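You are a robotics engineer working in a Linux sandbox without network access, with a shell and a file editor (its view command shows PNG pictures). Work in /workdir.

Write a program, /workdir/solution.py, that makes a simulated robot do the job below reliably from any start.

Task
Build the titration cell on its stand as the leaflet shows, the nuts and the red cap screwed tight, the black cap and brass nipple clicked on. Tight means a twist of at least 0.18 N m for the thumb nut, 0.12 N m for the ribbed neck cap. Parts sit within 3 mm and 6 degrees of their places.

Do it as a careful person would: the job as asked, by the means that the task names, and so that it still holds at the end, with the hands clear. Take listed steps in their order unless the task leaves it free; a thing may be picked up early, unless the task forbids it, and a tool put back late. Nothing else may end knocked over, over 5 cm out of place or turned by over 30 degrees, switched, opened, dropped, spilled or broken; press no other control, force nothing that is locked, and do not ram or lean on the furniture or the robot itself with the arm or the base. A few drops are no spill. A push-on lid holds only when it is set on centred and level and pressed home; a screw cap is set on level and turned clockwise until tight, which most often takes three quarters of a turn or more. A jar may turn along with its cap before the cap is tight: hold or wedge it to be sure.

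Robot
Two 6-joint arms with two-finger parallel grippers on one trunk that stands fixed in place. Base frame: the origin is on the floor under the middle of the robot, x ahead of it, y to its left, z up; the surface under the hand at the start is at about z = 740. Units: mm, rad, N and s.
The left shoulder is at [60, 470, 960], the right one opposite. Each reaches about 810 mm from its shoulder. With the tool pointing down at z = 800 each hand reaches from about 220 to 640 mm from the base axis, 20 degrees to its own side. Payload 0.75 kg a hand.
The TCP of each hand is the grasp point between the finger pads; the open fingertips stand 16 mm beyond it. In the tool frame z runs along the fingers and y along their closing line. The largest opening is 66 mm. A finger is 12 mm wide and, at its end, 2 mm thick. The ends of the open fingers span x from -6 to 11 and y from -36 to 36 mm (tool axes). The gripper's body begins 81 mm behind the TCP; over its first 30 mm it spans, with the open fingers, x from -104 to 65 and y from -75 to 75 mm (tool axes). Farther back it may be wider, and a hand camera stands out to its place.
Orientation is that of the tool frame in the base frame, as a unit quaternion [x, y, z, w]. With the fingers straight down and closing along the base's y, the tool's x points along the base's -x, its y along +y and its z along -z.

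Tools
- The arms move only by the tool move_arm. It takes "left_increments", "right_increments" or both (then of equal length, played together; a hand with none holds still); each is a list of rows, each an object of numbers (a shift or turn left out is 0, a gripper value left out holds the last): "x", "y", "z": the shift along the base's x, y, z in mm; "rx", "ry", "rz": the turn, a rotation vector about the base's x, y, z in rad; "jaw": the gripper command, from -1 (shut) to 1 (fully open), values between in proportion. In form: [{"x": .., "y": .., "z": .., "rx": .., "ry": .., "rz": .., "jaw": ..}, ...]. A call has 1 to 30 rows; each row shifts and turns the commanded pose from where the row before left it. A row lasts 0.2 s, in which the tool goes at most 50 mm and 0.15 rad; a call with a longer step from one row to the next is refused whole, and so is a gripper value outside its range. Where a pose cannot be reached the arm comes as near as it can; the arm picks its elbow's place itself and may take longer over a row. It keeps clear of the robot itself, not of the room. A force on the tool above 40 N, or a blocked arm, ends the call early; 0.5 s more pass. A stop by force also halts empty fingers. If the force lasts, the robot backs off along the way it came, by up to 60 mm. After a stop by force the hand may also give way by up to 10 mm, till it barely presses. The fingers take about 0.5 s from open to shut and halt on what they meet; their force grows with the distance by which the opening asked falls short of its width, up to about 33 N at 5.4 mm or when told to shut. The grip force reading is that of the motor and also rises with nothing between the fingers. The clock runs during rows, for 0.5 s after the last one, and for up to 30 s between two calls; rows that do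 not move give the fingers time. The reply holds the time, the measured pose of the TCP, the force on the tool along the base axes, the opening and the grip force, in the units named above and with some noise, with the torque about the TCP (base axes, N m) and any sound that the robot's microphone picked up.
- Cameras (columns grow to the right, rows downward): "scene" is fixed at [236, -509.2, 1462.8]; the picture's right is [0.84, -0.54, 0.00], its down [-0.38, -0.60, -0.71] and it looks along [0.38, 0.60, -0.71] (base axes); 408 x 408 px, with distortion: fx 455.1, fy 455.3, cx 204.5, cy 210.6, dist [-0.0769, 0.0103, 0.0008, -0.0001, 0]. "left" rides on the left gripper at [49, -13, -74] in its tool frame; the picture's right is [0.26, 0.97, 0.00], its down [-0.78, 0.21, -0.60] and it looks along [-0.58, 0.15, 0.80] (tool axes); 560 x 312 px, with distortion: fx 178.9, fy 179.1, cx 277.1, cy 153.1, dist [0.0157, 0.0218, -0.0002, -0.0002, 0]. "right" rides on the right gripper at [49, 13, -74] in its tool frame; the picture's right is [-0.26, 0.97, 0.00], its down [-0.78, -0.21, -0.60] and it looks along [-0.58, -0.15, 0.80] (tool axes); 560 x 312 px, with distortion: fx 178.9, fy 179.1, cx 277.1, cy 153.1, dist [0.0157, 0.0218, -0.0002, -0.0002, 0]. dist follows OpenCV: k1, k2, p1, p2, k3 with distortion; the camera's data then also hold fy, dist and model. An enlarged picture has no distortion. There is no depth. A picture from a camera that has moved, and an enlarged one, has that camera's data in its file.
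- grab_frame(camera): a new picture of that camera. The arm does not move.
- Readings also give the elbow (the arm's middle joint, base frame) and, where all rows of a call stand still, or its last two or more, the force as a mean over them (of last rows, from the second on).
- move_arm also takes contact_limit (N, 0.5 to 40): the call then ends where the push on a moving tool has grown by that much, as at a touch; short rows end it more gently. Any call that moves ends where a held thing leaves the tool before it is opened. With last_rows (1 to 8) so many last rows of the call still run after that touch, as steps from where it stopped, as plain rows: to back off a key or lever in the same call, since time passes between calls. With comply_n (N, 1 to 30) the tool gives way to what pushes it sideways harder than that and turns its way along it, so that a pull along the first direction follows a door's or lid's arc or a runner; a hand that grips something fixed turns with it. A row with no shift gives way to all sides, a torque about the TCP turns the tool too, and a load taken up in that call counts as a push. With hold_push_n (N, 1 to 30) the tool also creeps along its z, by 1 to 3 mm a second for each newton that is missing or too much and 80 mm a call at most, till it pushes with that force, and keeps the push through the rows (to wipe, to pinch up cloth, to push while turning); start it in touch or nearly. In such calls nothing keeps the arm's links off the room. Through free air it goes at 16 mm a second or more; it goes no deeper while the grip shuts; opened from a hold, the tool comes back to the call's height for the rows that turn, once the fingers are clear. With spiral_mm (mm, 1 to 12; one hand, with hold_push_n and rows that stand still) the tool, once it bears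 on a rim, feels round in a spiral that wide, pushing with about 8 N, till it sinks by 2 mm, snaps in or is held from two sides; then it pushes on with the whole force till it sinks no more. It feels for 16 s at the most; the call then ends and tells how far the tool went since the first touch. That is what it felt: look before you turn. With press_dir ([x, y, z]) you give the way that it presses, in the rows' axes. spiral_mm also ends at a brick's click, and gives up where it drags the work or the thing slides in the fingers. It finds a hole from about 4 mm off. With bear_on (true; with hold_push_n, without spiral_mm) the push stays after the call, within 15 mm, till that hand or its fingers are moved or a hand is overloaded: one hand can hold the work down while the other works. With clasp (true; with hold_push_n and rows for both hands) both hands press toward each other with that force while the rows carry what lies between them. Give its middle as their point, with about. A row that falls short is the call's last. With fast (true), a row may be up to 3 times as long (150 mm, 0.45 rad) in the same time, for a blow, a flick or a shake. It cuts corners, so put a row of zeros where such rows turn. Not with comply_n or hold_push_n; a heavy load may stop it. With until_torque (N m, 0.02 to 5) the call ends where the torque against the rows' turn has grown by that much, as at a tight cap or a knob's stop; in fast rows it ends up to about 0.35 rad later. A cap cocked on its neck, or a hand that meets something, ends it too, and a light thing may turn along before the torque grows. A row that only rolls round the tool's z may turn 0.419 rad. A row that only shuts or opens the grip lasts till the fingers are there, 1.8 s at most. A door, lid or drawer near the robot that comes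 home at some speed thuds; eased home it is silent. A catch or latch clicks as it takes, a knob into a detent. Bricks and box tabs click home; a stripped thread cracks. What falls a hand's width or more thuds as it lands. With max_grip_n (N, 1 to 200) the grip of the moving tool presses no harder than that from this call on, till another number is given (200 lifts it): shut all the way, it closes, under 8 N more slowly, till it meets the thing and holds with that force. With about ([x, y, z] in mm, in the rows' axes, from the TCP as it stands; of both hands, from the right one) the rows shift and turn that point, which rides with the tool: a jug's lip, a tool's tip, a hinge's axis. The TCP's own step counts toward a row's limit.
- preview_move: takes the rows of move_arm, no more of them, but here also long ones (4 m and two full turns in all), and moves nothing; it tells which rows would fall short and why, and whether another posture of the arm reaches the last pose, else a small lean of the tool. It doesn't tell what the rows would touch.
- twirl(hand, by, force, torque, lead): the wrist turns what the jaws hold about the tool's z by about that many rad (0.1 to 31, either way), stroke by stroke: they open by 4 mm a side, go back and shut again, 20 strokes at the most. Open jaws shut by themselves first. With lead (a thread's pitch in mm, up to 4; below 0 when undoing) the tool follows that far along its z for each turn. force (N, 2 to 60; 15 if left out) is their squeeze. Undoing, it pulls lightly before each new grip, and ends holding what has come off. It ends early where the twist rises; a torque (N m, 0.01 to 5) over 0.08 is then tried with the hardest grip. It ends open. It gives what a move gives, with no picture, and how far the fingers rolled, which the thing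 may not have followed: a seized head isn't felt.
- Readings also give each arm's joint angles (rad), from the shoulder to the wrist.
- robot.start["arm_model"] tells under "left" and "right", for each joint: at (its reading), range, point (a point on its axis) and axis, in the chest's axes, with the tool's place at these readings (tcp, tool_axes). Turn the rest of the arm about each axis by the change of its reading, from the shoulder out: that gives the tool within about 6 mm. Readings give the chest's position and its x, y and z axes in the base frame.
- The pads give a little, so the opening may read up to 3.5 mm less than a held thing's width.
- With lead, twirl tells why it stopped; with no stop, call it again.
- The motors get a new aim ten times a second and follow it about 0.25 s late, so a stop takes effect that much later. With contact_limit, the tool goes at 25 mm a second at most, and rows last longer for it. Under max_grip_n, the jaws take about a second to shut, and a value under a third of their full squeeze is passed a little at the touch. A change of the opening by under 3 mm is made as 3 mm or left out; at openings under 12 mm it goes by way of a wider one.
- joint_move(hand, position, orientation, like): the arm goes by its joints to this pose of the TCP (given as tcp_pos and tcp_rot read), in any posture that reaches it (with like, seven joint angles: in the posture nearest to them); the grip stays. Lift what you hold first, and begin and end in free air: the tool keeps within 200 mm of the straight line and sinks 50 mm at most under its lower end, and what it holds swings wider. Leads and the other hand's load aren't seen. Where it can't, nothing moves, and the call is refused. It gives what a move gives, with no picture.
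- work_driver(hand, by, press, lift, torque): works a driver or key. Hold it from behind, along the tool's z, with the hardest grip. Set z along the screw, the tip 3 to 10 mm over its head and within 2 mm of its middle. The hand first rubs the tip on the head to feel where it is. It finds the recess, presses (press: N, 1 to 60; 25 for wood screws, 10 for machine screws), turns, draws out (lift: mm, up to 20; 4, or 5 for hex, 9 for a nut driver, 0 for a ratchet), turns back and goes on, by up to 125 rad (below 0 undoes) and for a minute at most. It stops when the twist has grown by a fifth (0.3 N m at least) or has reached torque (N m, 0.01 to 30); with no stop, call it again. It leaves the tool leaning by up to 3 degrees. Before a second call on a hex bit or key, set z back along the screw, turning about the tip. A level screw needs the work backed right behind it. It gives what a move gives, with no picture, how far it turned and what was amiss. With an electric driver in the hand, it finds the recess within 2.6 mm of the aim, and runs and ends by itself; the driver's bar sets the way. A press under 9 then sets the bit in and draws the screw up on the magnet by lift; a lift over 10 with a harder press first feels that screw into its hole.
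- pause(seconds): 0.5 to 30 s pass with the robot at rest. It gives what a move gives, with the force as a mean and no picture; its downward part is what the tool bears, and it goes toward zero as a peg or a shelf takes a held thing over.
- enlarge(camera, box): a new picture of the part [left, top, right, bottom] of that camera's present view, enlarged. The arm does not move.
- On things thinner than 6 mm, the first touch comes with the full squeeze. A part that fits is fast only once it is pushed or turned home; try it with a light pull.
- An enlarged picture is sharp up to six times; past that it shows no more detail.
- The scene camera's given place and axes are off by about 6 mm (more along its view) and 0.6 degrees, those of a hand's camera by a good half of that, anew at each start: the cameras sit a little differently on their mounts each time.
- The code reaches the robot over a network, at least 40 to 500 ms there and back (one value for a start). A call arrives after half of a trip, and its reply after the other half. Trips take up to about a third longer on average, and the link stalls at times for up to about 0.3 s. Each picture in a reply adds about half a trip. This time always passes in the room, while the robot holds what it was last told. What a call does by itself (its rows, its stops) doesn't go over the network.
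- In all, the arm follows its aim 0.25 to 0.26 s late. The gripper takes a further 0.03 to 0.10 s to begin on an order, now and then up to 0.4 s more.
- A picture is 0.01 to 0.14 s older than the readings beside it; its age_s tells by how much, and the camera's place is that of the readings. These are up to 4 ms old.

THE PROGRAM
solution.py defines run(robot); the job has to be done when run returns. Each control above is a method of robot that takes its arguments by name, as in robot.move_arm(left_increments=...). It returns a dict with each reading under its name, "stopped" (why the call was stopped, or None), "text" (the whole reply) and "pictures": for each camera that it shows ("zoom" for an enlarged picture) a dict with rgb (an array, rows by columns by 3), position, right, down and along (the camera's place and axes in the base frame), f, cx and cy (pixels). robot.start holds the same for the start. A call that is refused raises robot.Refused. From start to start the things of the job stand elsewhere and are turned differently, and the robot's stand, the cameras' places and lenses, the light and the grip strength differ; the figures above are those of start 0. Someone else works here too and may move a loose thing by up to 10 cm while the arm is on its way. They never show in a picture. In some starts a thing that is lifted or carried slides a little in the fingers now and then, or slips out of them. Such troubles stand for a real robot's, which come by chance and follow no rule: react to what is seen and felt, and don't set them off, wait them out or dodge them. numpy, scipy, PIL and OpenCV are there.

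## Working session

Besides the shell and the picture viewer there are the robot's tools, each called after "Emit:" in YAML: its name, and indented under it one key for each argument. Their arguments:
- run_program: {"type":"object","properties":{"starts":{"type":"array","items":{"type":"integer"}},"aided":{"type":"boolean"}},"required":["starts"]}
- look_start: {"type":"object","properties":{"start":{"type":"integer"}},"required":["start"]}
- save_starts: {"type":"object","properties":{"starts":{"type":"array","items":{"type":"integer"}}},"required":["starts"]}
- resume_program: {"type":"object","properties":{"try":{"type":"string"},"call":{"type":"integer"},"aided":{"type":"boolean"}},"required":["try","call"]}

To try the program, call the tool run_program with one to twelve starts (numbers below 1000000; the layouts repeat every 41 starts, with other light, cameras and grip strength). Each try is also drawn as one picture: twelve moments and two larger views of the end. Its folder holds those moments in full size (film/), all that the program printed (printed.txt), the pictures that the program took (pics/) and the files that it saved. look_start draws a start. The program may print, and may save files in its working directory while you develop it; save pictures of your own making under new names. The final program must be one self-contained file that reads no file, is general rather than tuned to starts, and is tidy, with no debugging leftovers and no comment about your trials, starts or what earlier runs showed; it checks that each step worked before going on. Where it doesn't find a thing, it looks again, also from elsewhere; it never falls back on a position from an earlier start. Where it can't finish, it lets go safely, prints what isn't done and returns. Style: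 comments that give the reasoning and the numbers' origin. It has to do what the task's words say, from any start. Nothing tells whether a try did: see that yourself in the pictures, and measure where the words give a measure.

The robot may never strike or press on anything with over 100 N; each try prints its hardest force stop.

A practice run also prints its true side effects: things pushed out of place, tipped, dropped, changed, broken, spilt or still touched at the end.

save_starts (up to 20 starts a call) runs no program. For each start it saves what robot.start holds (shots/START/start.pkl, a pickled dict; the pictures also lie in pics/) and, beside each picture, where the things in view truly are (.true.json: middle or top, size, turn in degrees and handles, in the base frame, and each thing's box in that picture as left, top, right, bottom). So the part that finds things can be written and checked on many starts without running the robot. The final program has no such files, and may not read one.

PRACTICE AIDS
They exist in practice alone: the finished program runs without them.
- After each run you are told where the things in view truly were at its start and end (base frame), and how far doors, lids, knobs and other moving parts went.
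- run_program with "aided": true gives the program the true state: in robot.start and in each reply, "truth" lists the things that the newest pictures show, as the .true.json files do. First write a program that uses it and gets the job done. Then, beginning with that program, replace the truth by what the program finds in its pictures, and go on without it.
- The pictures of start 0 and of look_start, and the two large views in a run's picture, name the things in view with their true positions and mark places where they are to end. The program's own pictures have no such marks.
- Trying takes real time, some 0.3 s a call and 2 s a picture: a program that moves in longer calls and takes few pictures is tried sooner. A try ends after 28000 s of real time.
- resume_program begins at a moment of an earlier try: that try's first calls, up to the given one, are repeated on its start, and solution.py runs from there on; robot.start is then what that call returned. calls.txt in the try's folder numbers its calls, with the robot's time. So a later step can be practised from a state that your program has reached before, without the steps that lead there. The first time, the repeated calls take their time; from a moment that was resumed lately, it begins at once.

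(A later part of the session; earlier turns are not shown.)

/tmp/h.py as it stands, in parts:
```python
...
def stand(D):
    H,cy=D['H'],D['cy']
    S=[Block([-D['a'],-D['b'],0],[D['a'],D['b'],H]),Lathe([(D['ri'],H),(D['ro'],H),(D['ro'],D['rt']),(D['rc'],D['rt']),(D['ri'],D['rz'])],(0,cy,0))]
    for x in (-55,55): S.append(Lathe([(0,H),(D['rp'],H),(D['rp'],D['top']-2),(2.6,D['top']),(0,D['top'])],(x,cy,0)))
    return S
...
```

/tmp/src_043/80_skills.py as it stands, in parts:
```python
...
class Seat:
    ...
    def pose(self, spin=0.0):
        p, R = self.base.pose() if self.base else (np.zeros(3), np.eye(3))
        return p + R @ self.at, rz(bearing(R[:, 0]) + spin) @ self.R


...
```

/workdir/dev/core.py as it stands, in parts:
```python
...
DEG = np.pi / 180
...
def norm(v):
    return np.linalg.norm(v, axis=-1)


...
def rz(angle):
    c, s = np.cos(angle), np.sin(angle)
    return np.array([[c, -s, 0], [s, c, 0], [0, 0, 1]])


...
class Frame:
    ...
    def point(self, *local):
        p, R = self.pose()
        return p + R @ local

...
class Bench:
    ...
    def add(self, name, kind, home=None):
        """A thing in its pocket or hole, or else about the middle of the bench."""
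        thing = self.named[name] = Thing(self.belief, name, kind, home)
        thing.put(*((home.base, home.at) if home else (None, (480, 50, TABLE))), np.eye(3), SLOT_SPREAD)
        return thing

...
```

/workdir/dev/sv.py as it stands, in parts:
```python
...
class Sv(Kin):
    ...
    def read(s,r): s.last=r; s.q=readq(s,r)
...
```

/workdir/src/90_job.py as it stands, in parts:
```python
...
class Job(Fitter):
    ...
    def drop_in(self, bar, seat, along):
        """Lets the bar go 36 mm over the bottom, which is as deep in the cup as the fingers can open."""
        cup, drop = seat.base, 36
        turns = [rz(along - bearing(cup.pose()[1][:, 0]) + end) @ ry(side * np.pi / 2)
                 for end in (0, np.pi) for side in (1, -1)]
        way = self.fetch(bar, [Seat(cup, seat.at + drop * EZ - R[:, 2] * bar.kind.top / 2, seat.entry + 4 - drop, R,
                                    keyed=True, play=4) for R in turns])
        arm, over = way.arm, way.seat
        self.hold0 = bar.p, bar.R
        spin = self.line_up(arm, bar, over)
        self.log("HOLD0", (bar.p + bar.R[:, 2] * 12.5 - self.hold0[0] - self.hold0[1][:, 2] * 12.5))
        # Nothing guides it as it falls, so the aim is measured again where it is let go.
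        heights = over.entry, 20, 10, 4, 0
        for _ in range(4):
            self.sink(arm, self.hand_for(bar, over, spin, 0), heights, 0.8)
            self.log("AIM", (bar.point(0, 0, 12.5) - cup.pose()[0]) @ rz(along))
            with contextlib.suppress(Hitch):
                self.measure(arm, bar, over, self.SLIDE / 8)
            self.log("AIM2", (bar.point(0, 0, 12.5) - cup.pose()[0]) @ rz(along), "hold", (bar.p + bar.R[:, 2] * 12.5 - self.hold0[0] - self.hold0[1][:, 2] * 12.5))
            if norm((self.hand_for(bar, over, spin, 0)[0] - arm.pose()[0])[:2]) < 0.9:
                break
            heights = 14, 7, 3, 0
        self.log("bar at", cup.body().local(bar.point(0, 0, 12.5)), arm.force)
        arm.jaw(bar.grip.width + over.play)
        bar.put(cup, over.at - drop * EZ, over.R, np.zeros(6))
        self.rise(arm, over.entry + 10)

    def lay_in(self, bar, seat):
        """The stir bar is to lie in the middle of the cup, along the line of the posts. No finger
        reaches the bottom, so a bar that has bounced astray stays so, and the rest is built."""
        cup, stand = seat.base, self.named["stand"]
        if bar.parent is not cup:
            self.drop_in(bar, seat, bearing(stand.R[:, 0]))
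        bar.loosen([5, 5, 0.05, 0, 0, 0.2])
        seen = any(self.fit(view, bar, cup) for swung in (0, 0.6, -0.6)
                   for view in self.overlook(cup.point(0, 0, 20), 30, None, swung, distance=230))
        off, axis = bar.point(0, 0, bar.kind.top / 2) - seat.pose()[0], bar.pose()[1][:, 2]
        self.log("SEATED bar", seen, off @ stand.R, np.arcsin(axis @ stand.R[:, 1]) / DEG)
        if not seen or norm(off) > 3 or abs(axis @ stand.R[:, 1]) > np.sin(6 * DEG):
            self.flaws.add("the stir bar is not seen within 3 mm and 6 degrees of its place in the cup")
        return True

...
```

```bash
cd /workdir && python3 - <<'E'
import re
p='src/90_job.py'
s=open(p).read()
s=s.replace("        self.hold0 = bar.p, bar.R\n","")
s=s.replace('''        self.log("HOLD0", (bar.p + bar.R[:, 2] * 12.5 - self.hold0[0] - self.hold0[1][:, 2] * 12.5))\n''',"")
s=s.replace('''            self.log("AIM2", (bar.point(0, 0, 12.5) - cup.pose()[0]) @ rz(along), "hold", (bar.p + bar.R[:, 2] * 12.5 - self.hold0[0] - self.hold0[1][:, 2] * 12.5))\n''','''            self.log("AIM2", (bar.point(0, 0, 12.5) - cup.pose()[0]) @ rz(along))\n''')
s=s.replace('''        if not seen or norm(off) > 3 or abs(axis @ stand.R[:, 1]) > np.sin(6 * DEG):
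            self.flaws.add("the stir bar is not seen within 3 mm and 6 degrees of its place in the cup")
''','''        flaw = "the stir bar is not seen within 3 mm and 6 degrees of its place in the cup"
        self.flaws.discard(flaw)
        if not seen or norm(off) > 3 or abs(axis @ stand.R[:, 1]) > np.sin(6 * DEG):
            self.flaws.add(flaw)
''')
open(p,'w').write(s)
E
python3 dev/build.py x; python3 dev/lint.py; cp solution.py /tmp/final_124.py; rm -rf /tmp/src_124; cp -r src /tmp/src_124; grep -n "hold0\|self.log\|self.save" solution.py; wc -l solution.py; cat src/80_skills.py
```

```text
2296 lines
2295 solution.py


# ----------------------------------------------------------------------------
# Planning: which hand takes a part, how, and by way of which place.
# ----------------------------------------------------------------------------

def on_bench(kind, place, R, keyed=False):
    """Seats on the bench top. A round thing on its side gets two, as a hand may have it by either half."""
    at = np.r_[place[:2] - R[:2] @ kind.skin.mean(0), TABLE - (kind.skin @ R[2]).min()]
    return [Seat(None, at, 4, R @ rz(half), keyed) for half in (0, np.pi)[:1 + (lean(R) > 0.3)]]


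def squared(kind, hand):
    """The same hold on a round thing, but with its y along the fingers' closing line."""
    return hand if kind.keyed else compose((np.zeros(3), rz(np.pi / 2 - bearing(hand[1][:, 1]))), hand)


def overhang(grip, R):
    """How far the fingers travel along their own line, in and out, at a ring or a wide thing
    that does not stand level. Moving straight up or down, one would catch its upper half."""
    return 25 if (grip.wall or grip.width > 40) and abs(R[2, 2]) < 0.94 else 0


# A way to bring a thing to a seat; `hand` is the hand's pose in the thing's axes. Its ease is 12 at best.
Way = collections.namedtuple("Way", "ease arm grip hand seat")
NO_WAY = Way(-25.0, None, None, None, None)


class Planner(Finder):
    TILTS = np.array([0, 10, 20, 28, 35, 41, 46, 51, 57]) * DEG
    SWINGS = np.array([0, 12, -12, 25, -25, 40, -40, 55, -55, 75, -75]) * DEG

    def ease(self, room, pose, gap, rise):
        """How good a place for the hand, and the way up from it, is: clearance up to 6 mm,
        less strain. The fingers' model is on the stout side and may just graze something."""
        postures, spare = [room.arm.solve(*raised(pose, height)) for height in (0, rise / 2, rise)], 6.0
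        strain = max(map(room.arm.strain, postures))
        for q in postures:
            if strain == np.inf or (spare := room.left(q, gap, spare)) < -0.3:
                return -np.inf
        return min(spare, 8 * spare - 7) - strain

    def grasps(self, arm, thing, grip, tilt, rise):
        """Ways to take a thing at this tilt, the easiest first: their ease, and the hand."""
        room, pose = Room(self, arm, skip=[] if thing.kind.keyed else [thing], alone=True), thing.pose()
        ahead, axis, ways = bearing(thing.point(*grip.at, 0) - arm.shoulder), pose[1][:, 2], []
        turns = [(ahead + swung, tilt, 0) for swung in self.SWINGS]
        if abs(axis[2]) < 0.94:
            # What lies or leans is taken across its axis; a wide thing also from aslant, by 0.6 rad.
            turns = itertools.product((bearing(axis), bearing(-axis)), {tilt, -tilt},
                                      (0, 0.6, -0.6) if thing.kind.radius > 30 else (0,))
        floor = pose[0][2] + (thing.kind.skin @ pose[1][2]).min()
        for azimuth, slant, clock in turns:
            R = turn(clock * axis) @ tool(azimuth, slant)
            for place in grip.places(pose[1].T @ R):
                # The fingertips stay 1.2 mm over what the thing rests on.
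                p = thing.point(*place)
                p += R[:, 2] * max(floor + 1.2 + 5 * norm(R[:2, 2]) - (p + R @ [3.5, 0, 16])[2], 0) / R[2, 2]
                ease = self.ease(room, (p, R), grip.width + 10, rise)
                if grip.wall and thing.parent:
                    # A ring that sits cocked is taken at its high side, lest the tips pinch what bears it.
                    ease -= grip.wall * norm(axis[:2]) - pose[1][2, :2] @ place[:2]
                ways.append((ease - 0.5 * abs(wrap(azimuth - ahead)) - abs(clock), compose(inverse(pose), (p, R))))
        return sorted(ways, key=lambda way: -way[0])

    def setting(self, thing, seat, hold=None):
        """The ease of the best turn of a thing in its seat, and that turn, for an
        arm, a grip and a hand's pose: those given, or those that now hold it."""
        arm, grip, hand = hold or thing.hold()
        room = Room(self, arm, skip=[thing], alone=True, berth=0 if seat.base else 12)
        pose, hand = seat.pose(), squared(thing.kind, hand)
        ahead = bearing(pose[0] - arm.shoulder) - bearing(pose[1] @ hand[1][:, 1]) + np.pi / 2
        swings = [wrap(-ahead)] if seat.keyed else self.SWINGS if seat.base else np.arange(-165, 170, 15) * DEG
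        # On the bench, or if the grip has come out low, the fingertips may land first, by up to 4 mm.
        hover = 4 if thing.parent is arm or not seat.base else 0
        poses = {swung: raised(compose(seat.pose(ahead + swung), hand), hover) for swung in swings}
        return max((self.ease(room, pose, grip.width + seat.play, seat.entry + 25) - 0.5 * abs(swung),
                    ahead + swung) for swung, pose in poses.items())

    def plan(self, thing, seats):
        """The way that suits both the taking and the setting best."""
        kind, best = thing.kind, NO_WAY
        if thing.parent in self.arms:
            holds = [(6.0, *thing.hold())]
        else:
            # A wide thing, held off its middle, turns in a tilted grip more readily.
            holds = [(ease - (8 if kind.radius > 30 else 2) * tilt, arm, grip, hand)
                     for arm, grip, tilt in itertools.product(self.arms, kind.grips, self.TILTS) for ease, hand in
                     self.grasps(arm, thing, grip, tilt, 30 - kind.foot)[:None if kind.keyed else 4]]
        for (ease, *hold), seat in itertools.product(sorted(holds, key=lambda hold: -hold[0]), seats):
            if ease + 6 > best.ease:
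                way = Way(ease + self.setting(thing, seat, hold)[0], *hold, seat)
                best = max(best, way, key=lambda way: way.ease)
        return best

    def effort(self, p, tilt):
        """For each arm, the strain of a hand at this point."""
        return np.array([min(arm.strain(arm.solve(p, tool(bearing(p - arm.shoulder), tilt))), 100)
                         for arm in self.arms])

    def free_places(self, thing, ends, avoid=()):
        """Places on the bench with some 45 mm of room round the thing, the best first: two
        for each choice of the hands that take it from, or bring it to, the ends."""
        bodies, room = [t.body() for t in self.things if t is not thing] + list(avoid), thing.body().size + 45
        grid = np.array([[x, y, TABLE + 5] for x in range(290, 600, 20) for y in range(-280, 480, 20)])
        free = np.array([min(body.clearance(p[None], room) for body in bodies) - room for p in grid])
        here = np.array([self.effort(p + 20 * EZ, 0) for p in grid])
        there = [np.min([self.effort(end + 30 * EZ, tilt) + 6 * tilt for tilt in self.TILTS], 0) for end in ends]
        places = []
        for hands in itertools.product((0, 1), repeat=len(ends)):
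            worth = free - 0.02 * norm(grid - ends[0]) - 2 * sum(here[:, i] + e[i] for i, e in zip(hands, there))
            for handicap in (0, 10):
                places.append((worth.max() - handicap, grid[worth.argmax()]))
                worth[norm(grid - places[-1][1]) < 50] = -np.inf
        return [p for worth, p in sorted(places, key=lambda place: -place[0]) if worth > -100]

    def detour(self, thing, seats):
        """The best two ways, to a place on the bench and on from there to one of the seats."""
        kind, now, best = thing.kind, (thing.parent, thing.p, thing.R), (NO_WAY, NO_WAY)
        turns = [(rz(heading * DEG) @ rest, lean(rest) > 1) for rest in kind.rests() if lean(rest) < 2.2
                 for heading in range(0, 360, 30 if lean(rest) > 1 else 360)]
        for place in self.free_places(thing, [thing.pose()[0], seats[0].pose()[0]]):
            for R, keyed in turns:
                first = self.plan(thing, on_bench(kind, place, R, keyed))
                if first.arm:
                    # Supposing it lay there:
                    spin = self.setting(thing, first.seat, (first.arm, first.grip, first.hand))[1]
                    thing.parent, (thing.p, thing.R) = None, first.seat.pose(spin)
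                    best = max(best, (first, self.plan(thing, seats)), key=lambda ways: sum(w.ease for w in ways))
                    thing.parent, thing.p, thing.R = now
            if min(way.ease for way in best) > -2:
                break
        return best


# ----------------------------------------------------------------------------
# Handling: taking a part, and setting it into its seat.
# ----------------------------------------------------------------------------

class Hands(Planner):
    # How far a thing may have slid between the pads: along them, and turning about the closing line.
    SLIDE = np.array([2.5, 0.1, 3.5, 0.005, 0.03, 0.005])
    # A part that bears on a rim seems to sink by up to 3 mm, as it and the hand give way. Deeper, it is within.
    WITHIN = 3.5

    def steer(self, arm, goal, step=4.0, **options):
        """Straight to the goal. Returns by how much the hand has missed it."""
        path = arm.line(arm.pose(), goal, step)
        if path is None:
            raise Hitch("the %s hand cannot reach its goal" % arm.side)
        arm.follow(path, **options)
        return arm.pose()[0] - goal[0]

    def sink(self, arm, goal, heights, within):
        """Steps down through these heights over the goal. A joint that turns back
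        crosses its friction and misses by some mm, so a hand that is not within
        so many mm sideways rises and comes down anew."""
        for _ in range(4):
            for height in heights:
                miss = self.steer(arm, raised(goal, height), 6)
                self.log("   sink %.1f" % height, miss, arm.force)
            if norm(miss[:2]) < within:
                break
            within, heights = 1.2 * within, heights[-1] + np.array([14, 7, 3, 0])

    def reach(self, arm, goal, within):
        """Sinks onto the goal; the last 3 mm go by halves, as the joints move in jerks."""
        self.sink(arm, goal, (12, 7, 3), within)
        for share in (0.35, 0, 0, 0):
            high = arm.pose()[0][2] - goal[0][2]
            if high > 0.8:
                self.steer(arm, raised(goal, share * high))

    def rise(self, arm, height):
        self.steer(arm, raised(arm.pose(), height), 6, learn=0.3)

    def see(self, camera, thing, *others, least=0.4):
        return self.fit(camera.shoot(thing.body().corners, 10), thing, *others, least=least)

    def expect(self, camera, thing):
        if not self.see(camera, thing):
            raise Hitch("it is not where it was")

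    def grasp(self, arm, thing, grip, hand):
        """Brings the fingers down round the thing and shuts them."""
        self.park(arm.other)
        rise, run_in = min(max(thing.kind.top - grip.band[0] + 25, 40), 60), overhang(grip, thing.pose()[1])
        hand = backed(hand, run_in)
        while rise > 25 and arm.solve(*raised(compose(thing.pose(), hand), rise)) is None:
            rise -= 8
        self.go(arm, arm.solve(*raised(compose(thing.pose(), hand), rise)), jaw=grip.width + 10)
        # A light tray or rack slides a little whenever a part is taken from it.
        root = thing.supports()[-1]
        root.loosen([2, 2, 0, 0, 0, 0.02 * root.kind.keyed])
        self.expect(arm.camera, thing)
        self.steer(arm, raised(compose(thing.pose(), hand), 20), 8)
        self.expect(arm.camera, thing)
        goal = compose(thing.pose(), hand)
        self.reach(arm, goal, 2.5)
        if run_in:
            self.steer(arm, backed(goal, -run_in))
        arm.jaw(0)
        self.log("grasped", thing.name, arm.gap, grip.width, arm.pose()[0] - goal[0], arm.force)
        if not max(grip.width - 4.5, 0.5) < arm.gap < grip.width + 3:
            arm.jaw(grip.width + 10)
            raise Hitch("the fingers missed it")
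        arm.held = arm.gap

    def take(self, thing, way):
        """Lifts a thing clear of a pocket, a hole or its seat, and of low things near it."""
        arm, grip, kind = way.arm, way.grip, thing.kind
        if thing.parent is arm:
            return
        lift = 28 - kind.foot if lean(thing.pose()[1]) < 1 else 28
        if thing.parent is way.seat.base:
            lift = max(lift, way.seat.entry + 12)
        self.grasp(arm, thing, grip, way.hand)
        thing.grip = grip
        thing.hand_to(arm, [1, 0.3, 1, 0.015, 0.03, 0.015])
        # The pads have drawn it to the middle between them, and square to them.
        local = np.r_[grip.at - np.sign(thing.p[1]) * grip.wall * unit(thing.R[1, :2]), grip.band[0] + 4]
        held = (thing.p + thing.R @ local) * [1, 0, 1]
        R = swing(thing.R[:, 2], unit(thing.R[:, 2] * [1, 0, 1])) @ thing.R
        thing.p, thing.R = inverse(squared(kind, inverse((held - R @ local, R))))
        self.rise(arm, lift)
        self.log("lifted", arm.gap, arm.force)

    def refit(self, arm, thing):
        """Seeks a held thing that has turned between the pads. True if it is found."""
        pads = np.array([3.5, 0, 11])
        guesses = [(arm, pads + ry(a) @ (thing.p - pads), ry(a) @ thing.R) for a in np.arange(-90, 91, 10) * DEG]
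        view = arm.camera.shoot(arm.point(*pads)[None], thing.body().size + 20)
        found = self.try_out(view, thing, guesses, [3.5, 0.3, 4.5, 0.01, 0.08, 0.01])
        if not found:
            thing.put(*guesses[len(guesses) // 2], self.SLIDE)
        return found

    def hand_for(self, thing, seat, spin, height):
        """The hand's pose that has the held thing so high over its seat."""
        return compose(raised(seat.pose(spin), height), inverse((thing.p, thing.R)))

    def measure(self, arm, thing, seat, spread):
        """Fits the seat's parts and the held thing in both hands' cameras."""
        chain = seat.base.supports()
        chain[-1].loosen([0.4, 0.4, 0, 0, 0, 0.004])
        thing.loosen(spread)
        around = np.array([thing.point(0, 0, thing.kind.foot - 8), thing.point(0, 0, min(thing.kind.top, 20))])
        seat_seen = thing_seen = False
        for camera in (arm.other.camera, arm.camera):
            view = camera.shoot(around, thing.kind.radius + 20)
            placed = self.fit(view, *chain, judged=len(chain))
            seat_seen |= placed
            # Without the seat, an error of the other arm would be laid on the thing.
            thing_seen |= (placed or camera is arm.camera) and self.fit(view, thing)
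        if not (seat_seen and thing_seen):
            raise Hitch("it has slid in the fingers" if seat_seen else "its seat is not where it was")

    def line_up(self, arm, thing, seat):
        """Holds the thing just over its seat, measured from two sides. Returns its turn."""
        spin = self.setting(thing, seat)[1]
        self.park(arm.other)
        self.go(arm, arm.solve(*self.hand_for(thing, seat, spin, seat.entry + 16)))
        mouth = seat.pose()[0] + (seat.entry + thing.kind.foot + 8) * EZ
        seated = arm.bodies(arm.solve(*self.hand_for(thing, seat, spin, 0)))
        self.vantage(arm.other, mouth, [thing.body(), seat.base.body()], thing.kind.radius + 22,
                     [mouth - arm.camera.pose()[0]], seated)
        self.measure(arm, thing, seat, self.SLIDE)
        return spin

    def lower(self, arm, thing, seat, spin, aside, press):
        """Feels its way down. Returns how high over its seat the thing stays."""
        def goal(height):
            p, R = self.hand_for(thing, seat, spin, height)
            return p + aside, R

        self.sink(arm, goal(seat.entry), (10, 6.5, 3.5), 2.0)
        free, height = arm.force[2], seat.entry + 3.5
        above = thing.pose()[0][2] - seat.pose()[0][2]
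        while True:
            careful = above > seat.entry - 6 or above < 7
            height = min(height, above) - 2.0 if careful else max(above - 16, 4)
            self.steer(arm, goal(height), learn=0)
            above = thing.pose()[0][2] - seat.pose()[0][2]
            self.log("   lower %.1f %.1f" % (height, above), arm.pose()[0] - goal(height)[0], arm.force)
            limit = 4.0 if above > seat.entry - self.WITHIN else press
            if arm.force[2] - free > limit or height < above - 2 - limit or above < -4:
                return above

    def insert(self, arm, thing, seat, spin, press):
        """Lowers the thing into its seat; where it lands on the rim, it rises, is
        measured anew and is tried a little to another side."""
        (hand, R), within = arm.pose(), seat.entry - self.WITHIN
        # The tries go round by the golden angle, so that none is like an earlier one. Every
        # other one starts nearer to the hand, as a tilted hand yields outward when it touches.
        tries = [(0.7 * (k > 1) * rz(2.4 * k)[:, 0] - k % 2 * R[:, 2] * [2, 2, 0], within) for k in range(14)]
        if seat.past:
            tries.insert(0, (seat.past * unit((thing.pose()[0] - hand) * [1, 1, 0]), within - 3))
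        for aside, deep in tries:
            above = self.lower(arm, thing, seat, spin, aside, press)
            if above < deep:
                return above
            self.steer(arm, self.hand_for(thing, seat, spin, seat.entry + 13), learn=0.3)
            self.measure(arm, thing, seat, [0.5, 0.1, 1, 0.02, 0.03, 0.005])
        raise Hitch("it does not go into its place")

    def release(self, arm, thing, seat, spin, above=0.0):
        arm.jaw(thing.grip.width + seat.play)
        thing.put(seat.base, seat.at + above * EZ, rz(spin) @ seat.R, [0.5, 0.5, 0.5, 0.01, 0.01, 0.01])
        if run_out := overhang(thing.grip, seat.R):
            self.steer(arm, backed(arm.pose(), run_out))
        self.rise(arm, min(thing.kind.top - thing.grip.band[0] + 20, 40))

    def shift(self, thing, way):
        """Brings a thing to a seat on the bench."""
        arm, seat = way.arm, way.seat
        self.take(thing, way)
        spin = self.setting(thing, seat)[1]
        self.go(arm, arm.solve(*self.hand_for(thing, seat, spin, 25)))
        thing.loosen(self.SLIDE)
        self.see(arm.camera, thing)
        self.lower(arm, thing, seat, spin, np.zeros(3), 3.0)
        arm.relax()
        self.release(arm, thing, seat, spin)
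        thing.put(None, thing.p, thing.R, lying_spread(thing.kind, thing.R))
        self.expect(arm.camera, thing)

    def put_down(self, thing, avoid=()):
        """Brings a thing to a free place on the bench. Where the hand cannot turn it
        to any side that it rests on, it is let go leaning on its foot."""
        places = self.free_places(thing, [thing.pose()[0]], avoid)
        for R in thing.kind.rests() + [ry(angle) for angle in (1.2, 0.8, 0.4, 0)]:
            way = self.plan(thing, [seat for place in places for seat in on_bench(thing.kind, place, R)])
            if way.arm:
                return self.shift(thing, way)
        raise Trouble("no hand can set the %s down" % thing.name)

    def fetch(self, thing, seats):
        """Takes a thing so that it can be set into one of the seats, if need be
        after setting it down elsewhere or on another side. Returns the way."""
        for _ in range(8):
            way = self.plan(thing, seats)
            first, second = self.detour(thing, seats) if way.ease < -5 else (NO_WAY, NO_WAY)
            self.log("plan", thing.name, *[(round(w.ease), w.arm.side, round(lean(-w.hand[1]) / DEG)) for w in (way, first, second) if w.arm])
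            if way.arm and min(first.ease, second.ease) < way.ease + 3:
                # Once it is in the hand, the plan is made anew for the hold as it has come out.
                if thing.parent is way.arm:
                    return way
                self.take(thing, way)
            elif first.arm:
                self.shift(thing, first)
            else:
                break
        raise Trouble("no hand can bring the %s to its place" % thing.name)

    def seated(self, thing, seat, cameras=(), within=1.5):
        """True if a thing sits level in its seat, no more than so many mm too high,
        as the cameras measure it or, with none given, as it was last seen."""
        if thing.parent is not seat.base:
            return False
        if cameras:
            thing.loosen([1, 1, 2, 0.04, 0.04, 0])
            # Seen along its axis, a cocked part looks as if it were seated; so all have to agree.
            if not all(self.see(camera, thing, *seat.base.supports()[:2], least=0.48) for camera in cameras):
                raise Hitch("it is not in its place")
        off = thing.p - seat.at
        self.log("SEATED", thing.name, off, lean(thing.R) / DEG)
        if off[2] < -1 - within:
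            raise Hitch("its seat is bare")      # what was taken for it is the rim that should bear it
        if norm(off[:2]) > 2.5 or off[2] > within or lean(thing.R) > 5 * DEG:
            return False
        # It bears on its seat, unless a thread or a catch holds it up.
        thing.put(seat.base, thing.p - (within <= 1.5) * off[2] * EZ,
                  rz(bearing(thing.R[:, 0])), [0.3, 0.3, 0.15, 0.001, 0.001, 0.005 * thing.kind.keyed])
        return True

    def place(self, thing, seat, within=1.5, press=5.0):
        """Sets a thing into its seat, unless it is there. True if it then sits well."""
        if self.seated(thing, seat, (), within):
            return True
        arm = self.fetch(thing, [seat]).arm
        spin = self.line_up(arm, thing, seat)
        self.save(thing.name + " over")
        above = self.insert(arm, thing, seat, spin, press)
        self.release(arm, thing, seat, spin, np.clip(above, 0, within) if within > 1.5 else 0)
        return self.seated(thing, seat, [arm.other.camera, arm.camera], within)
```

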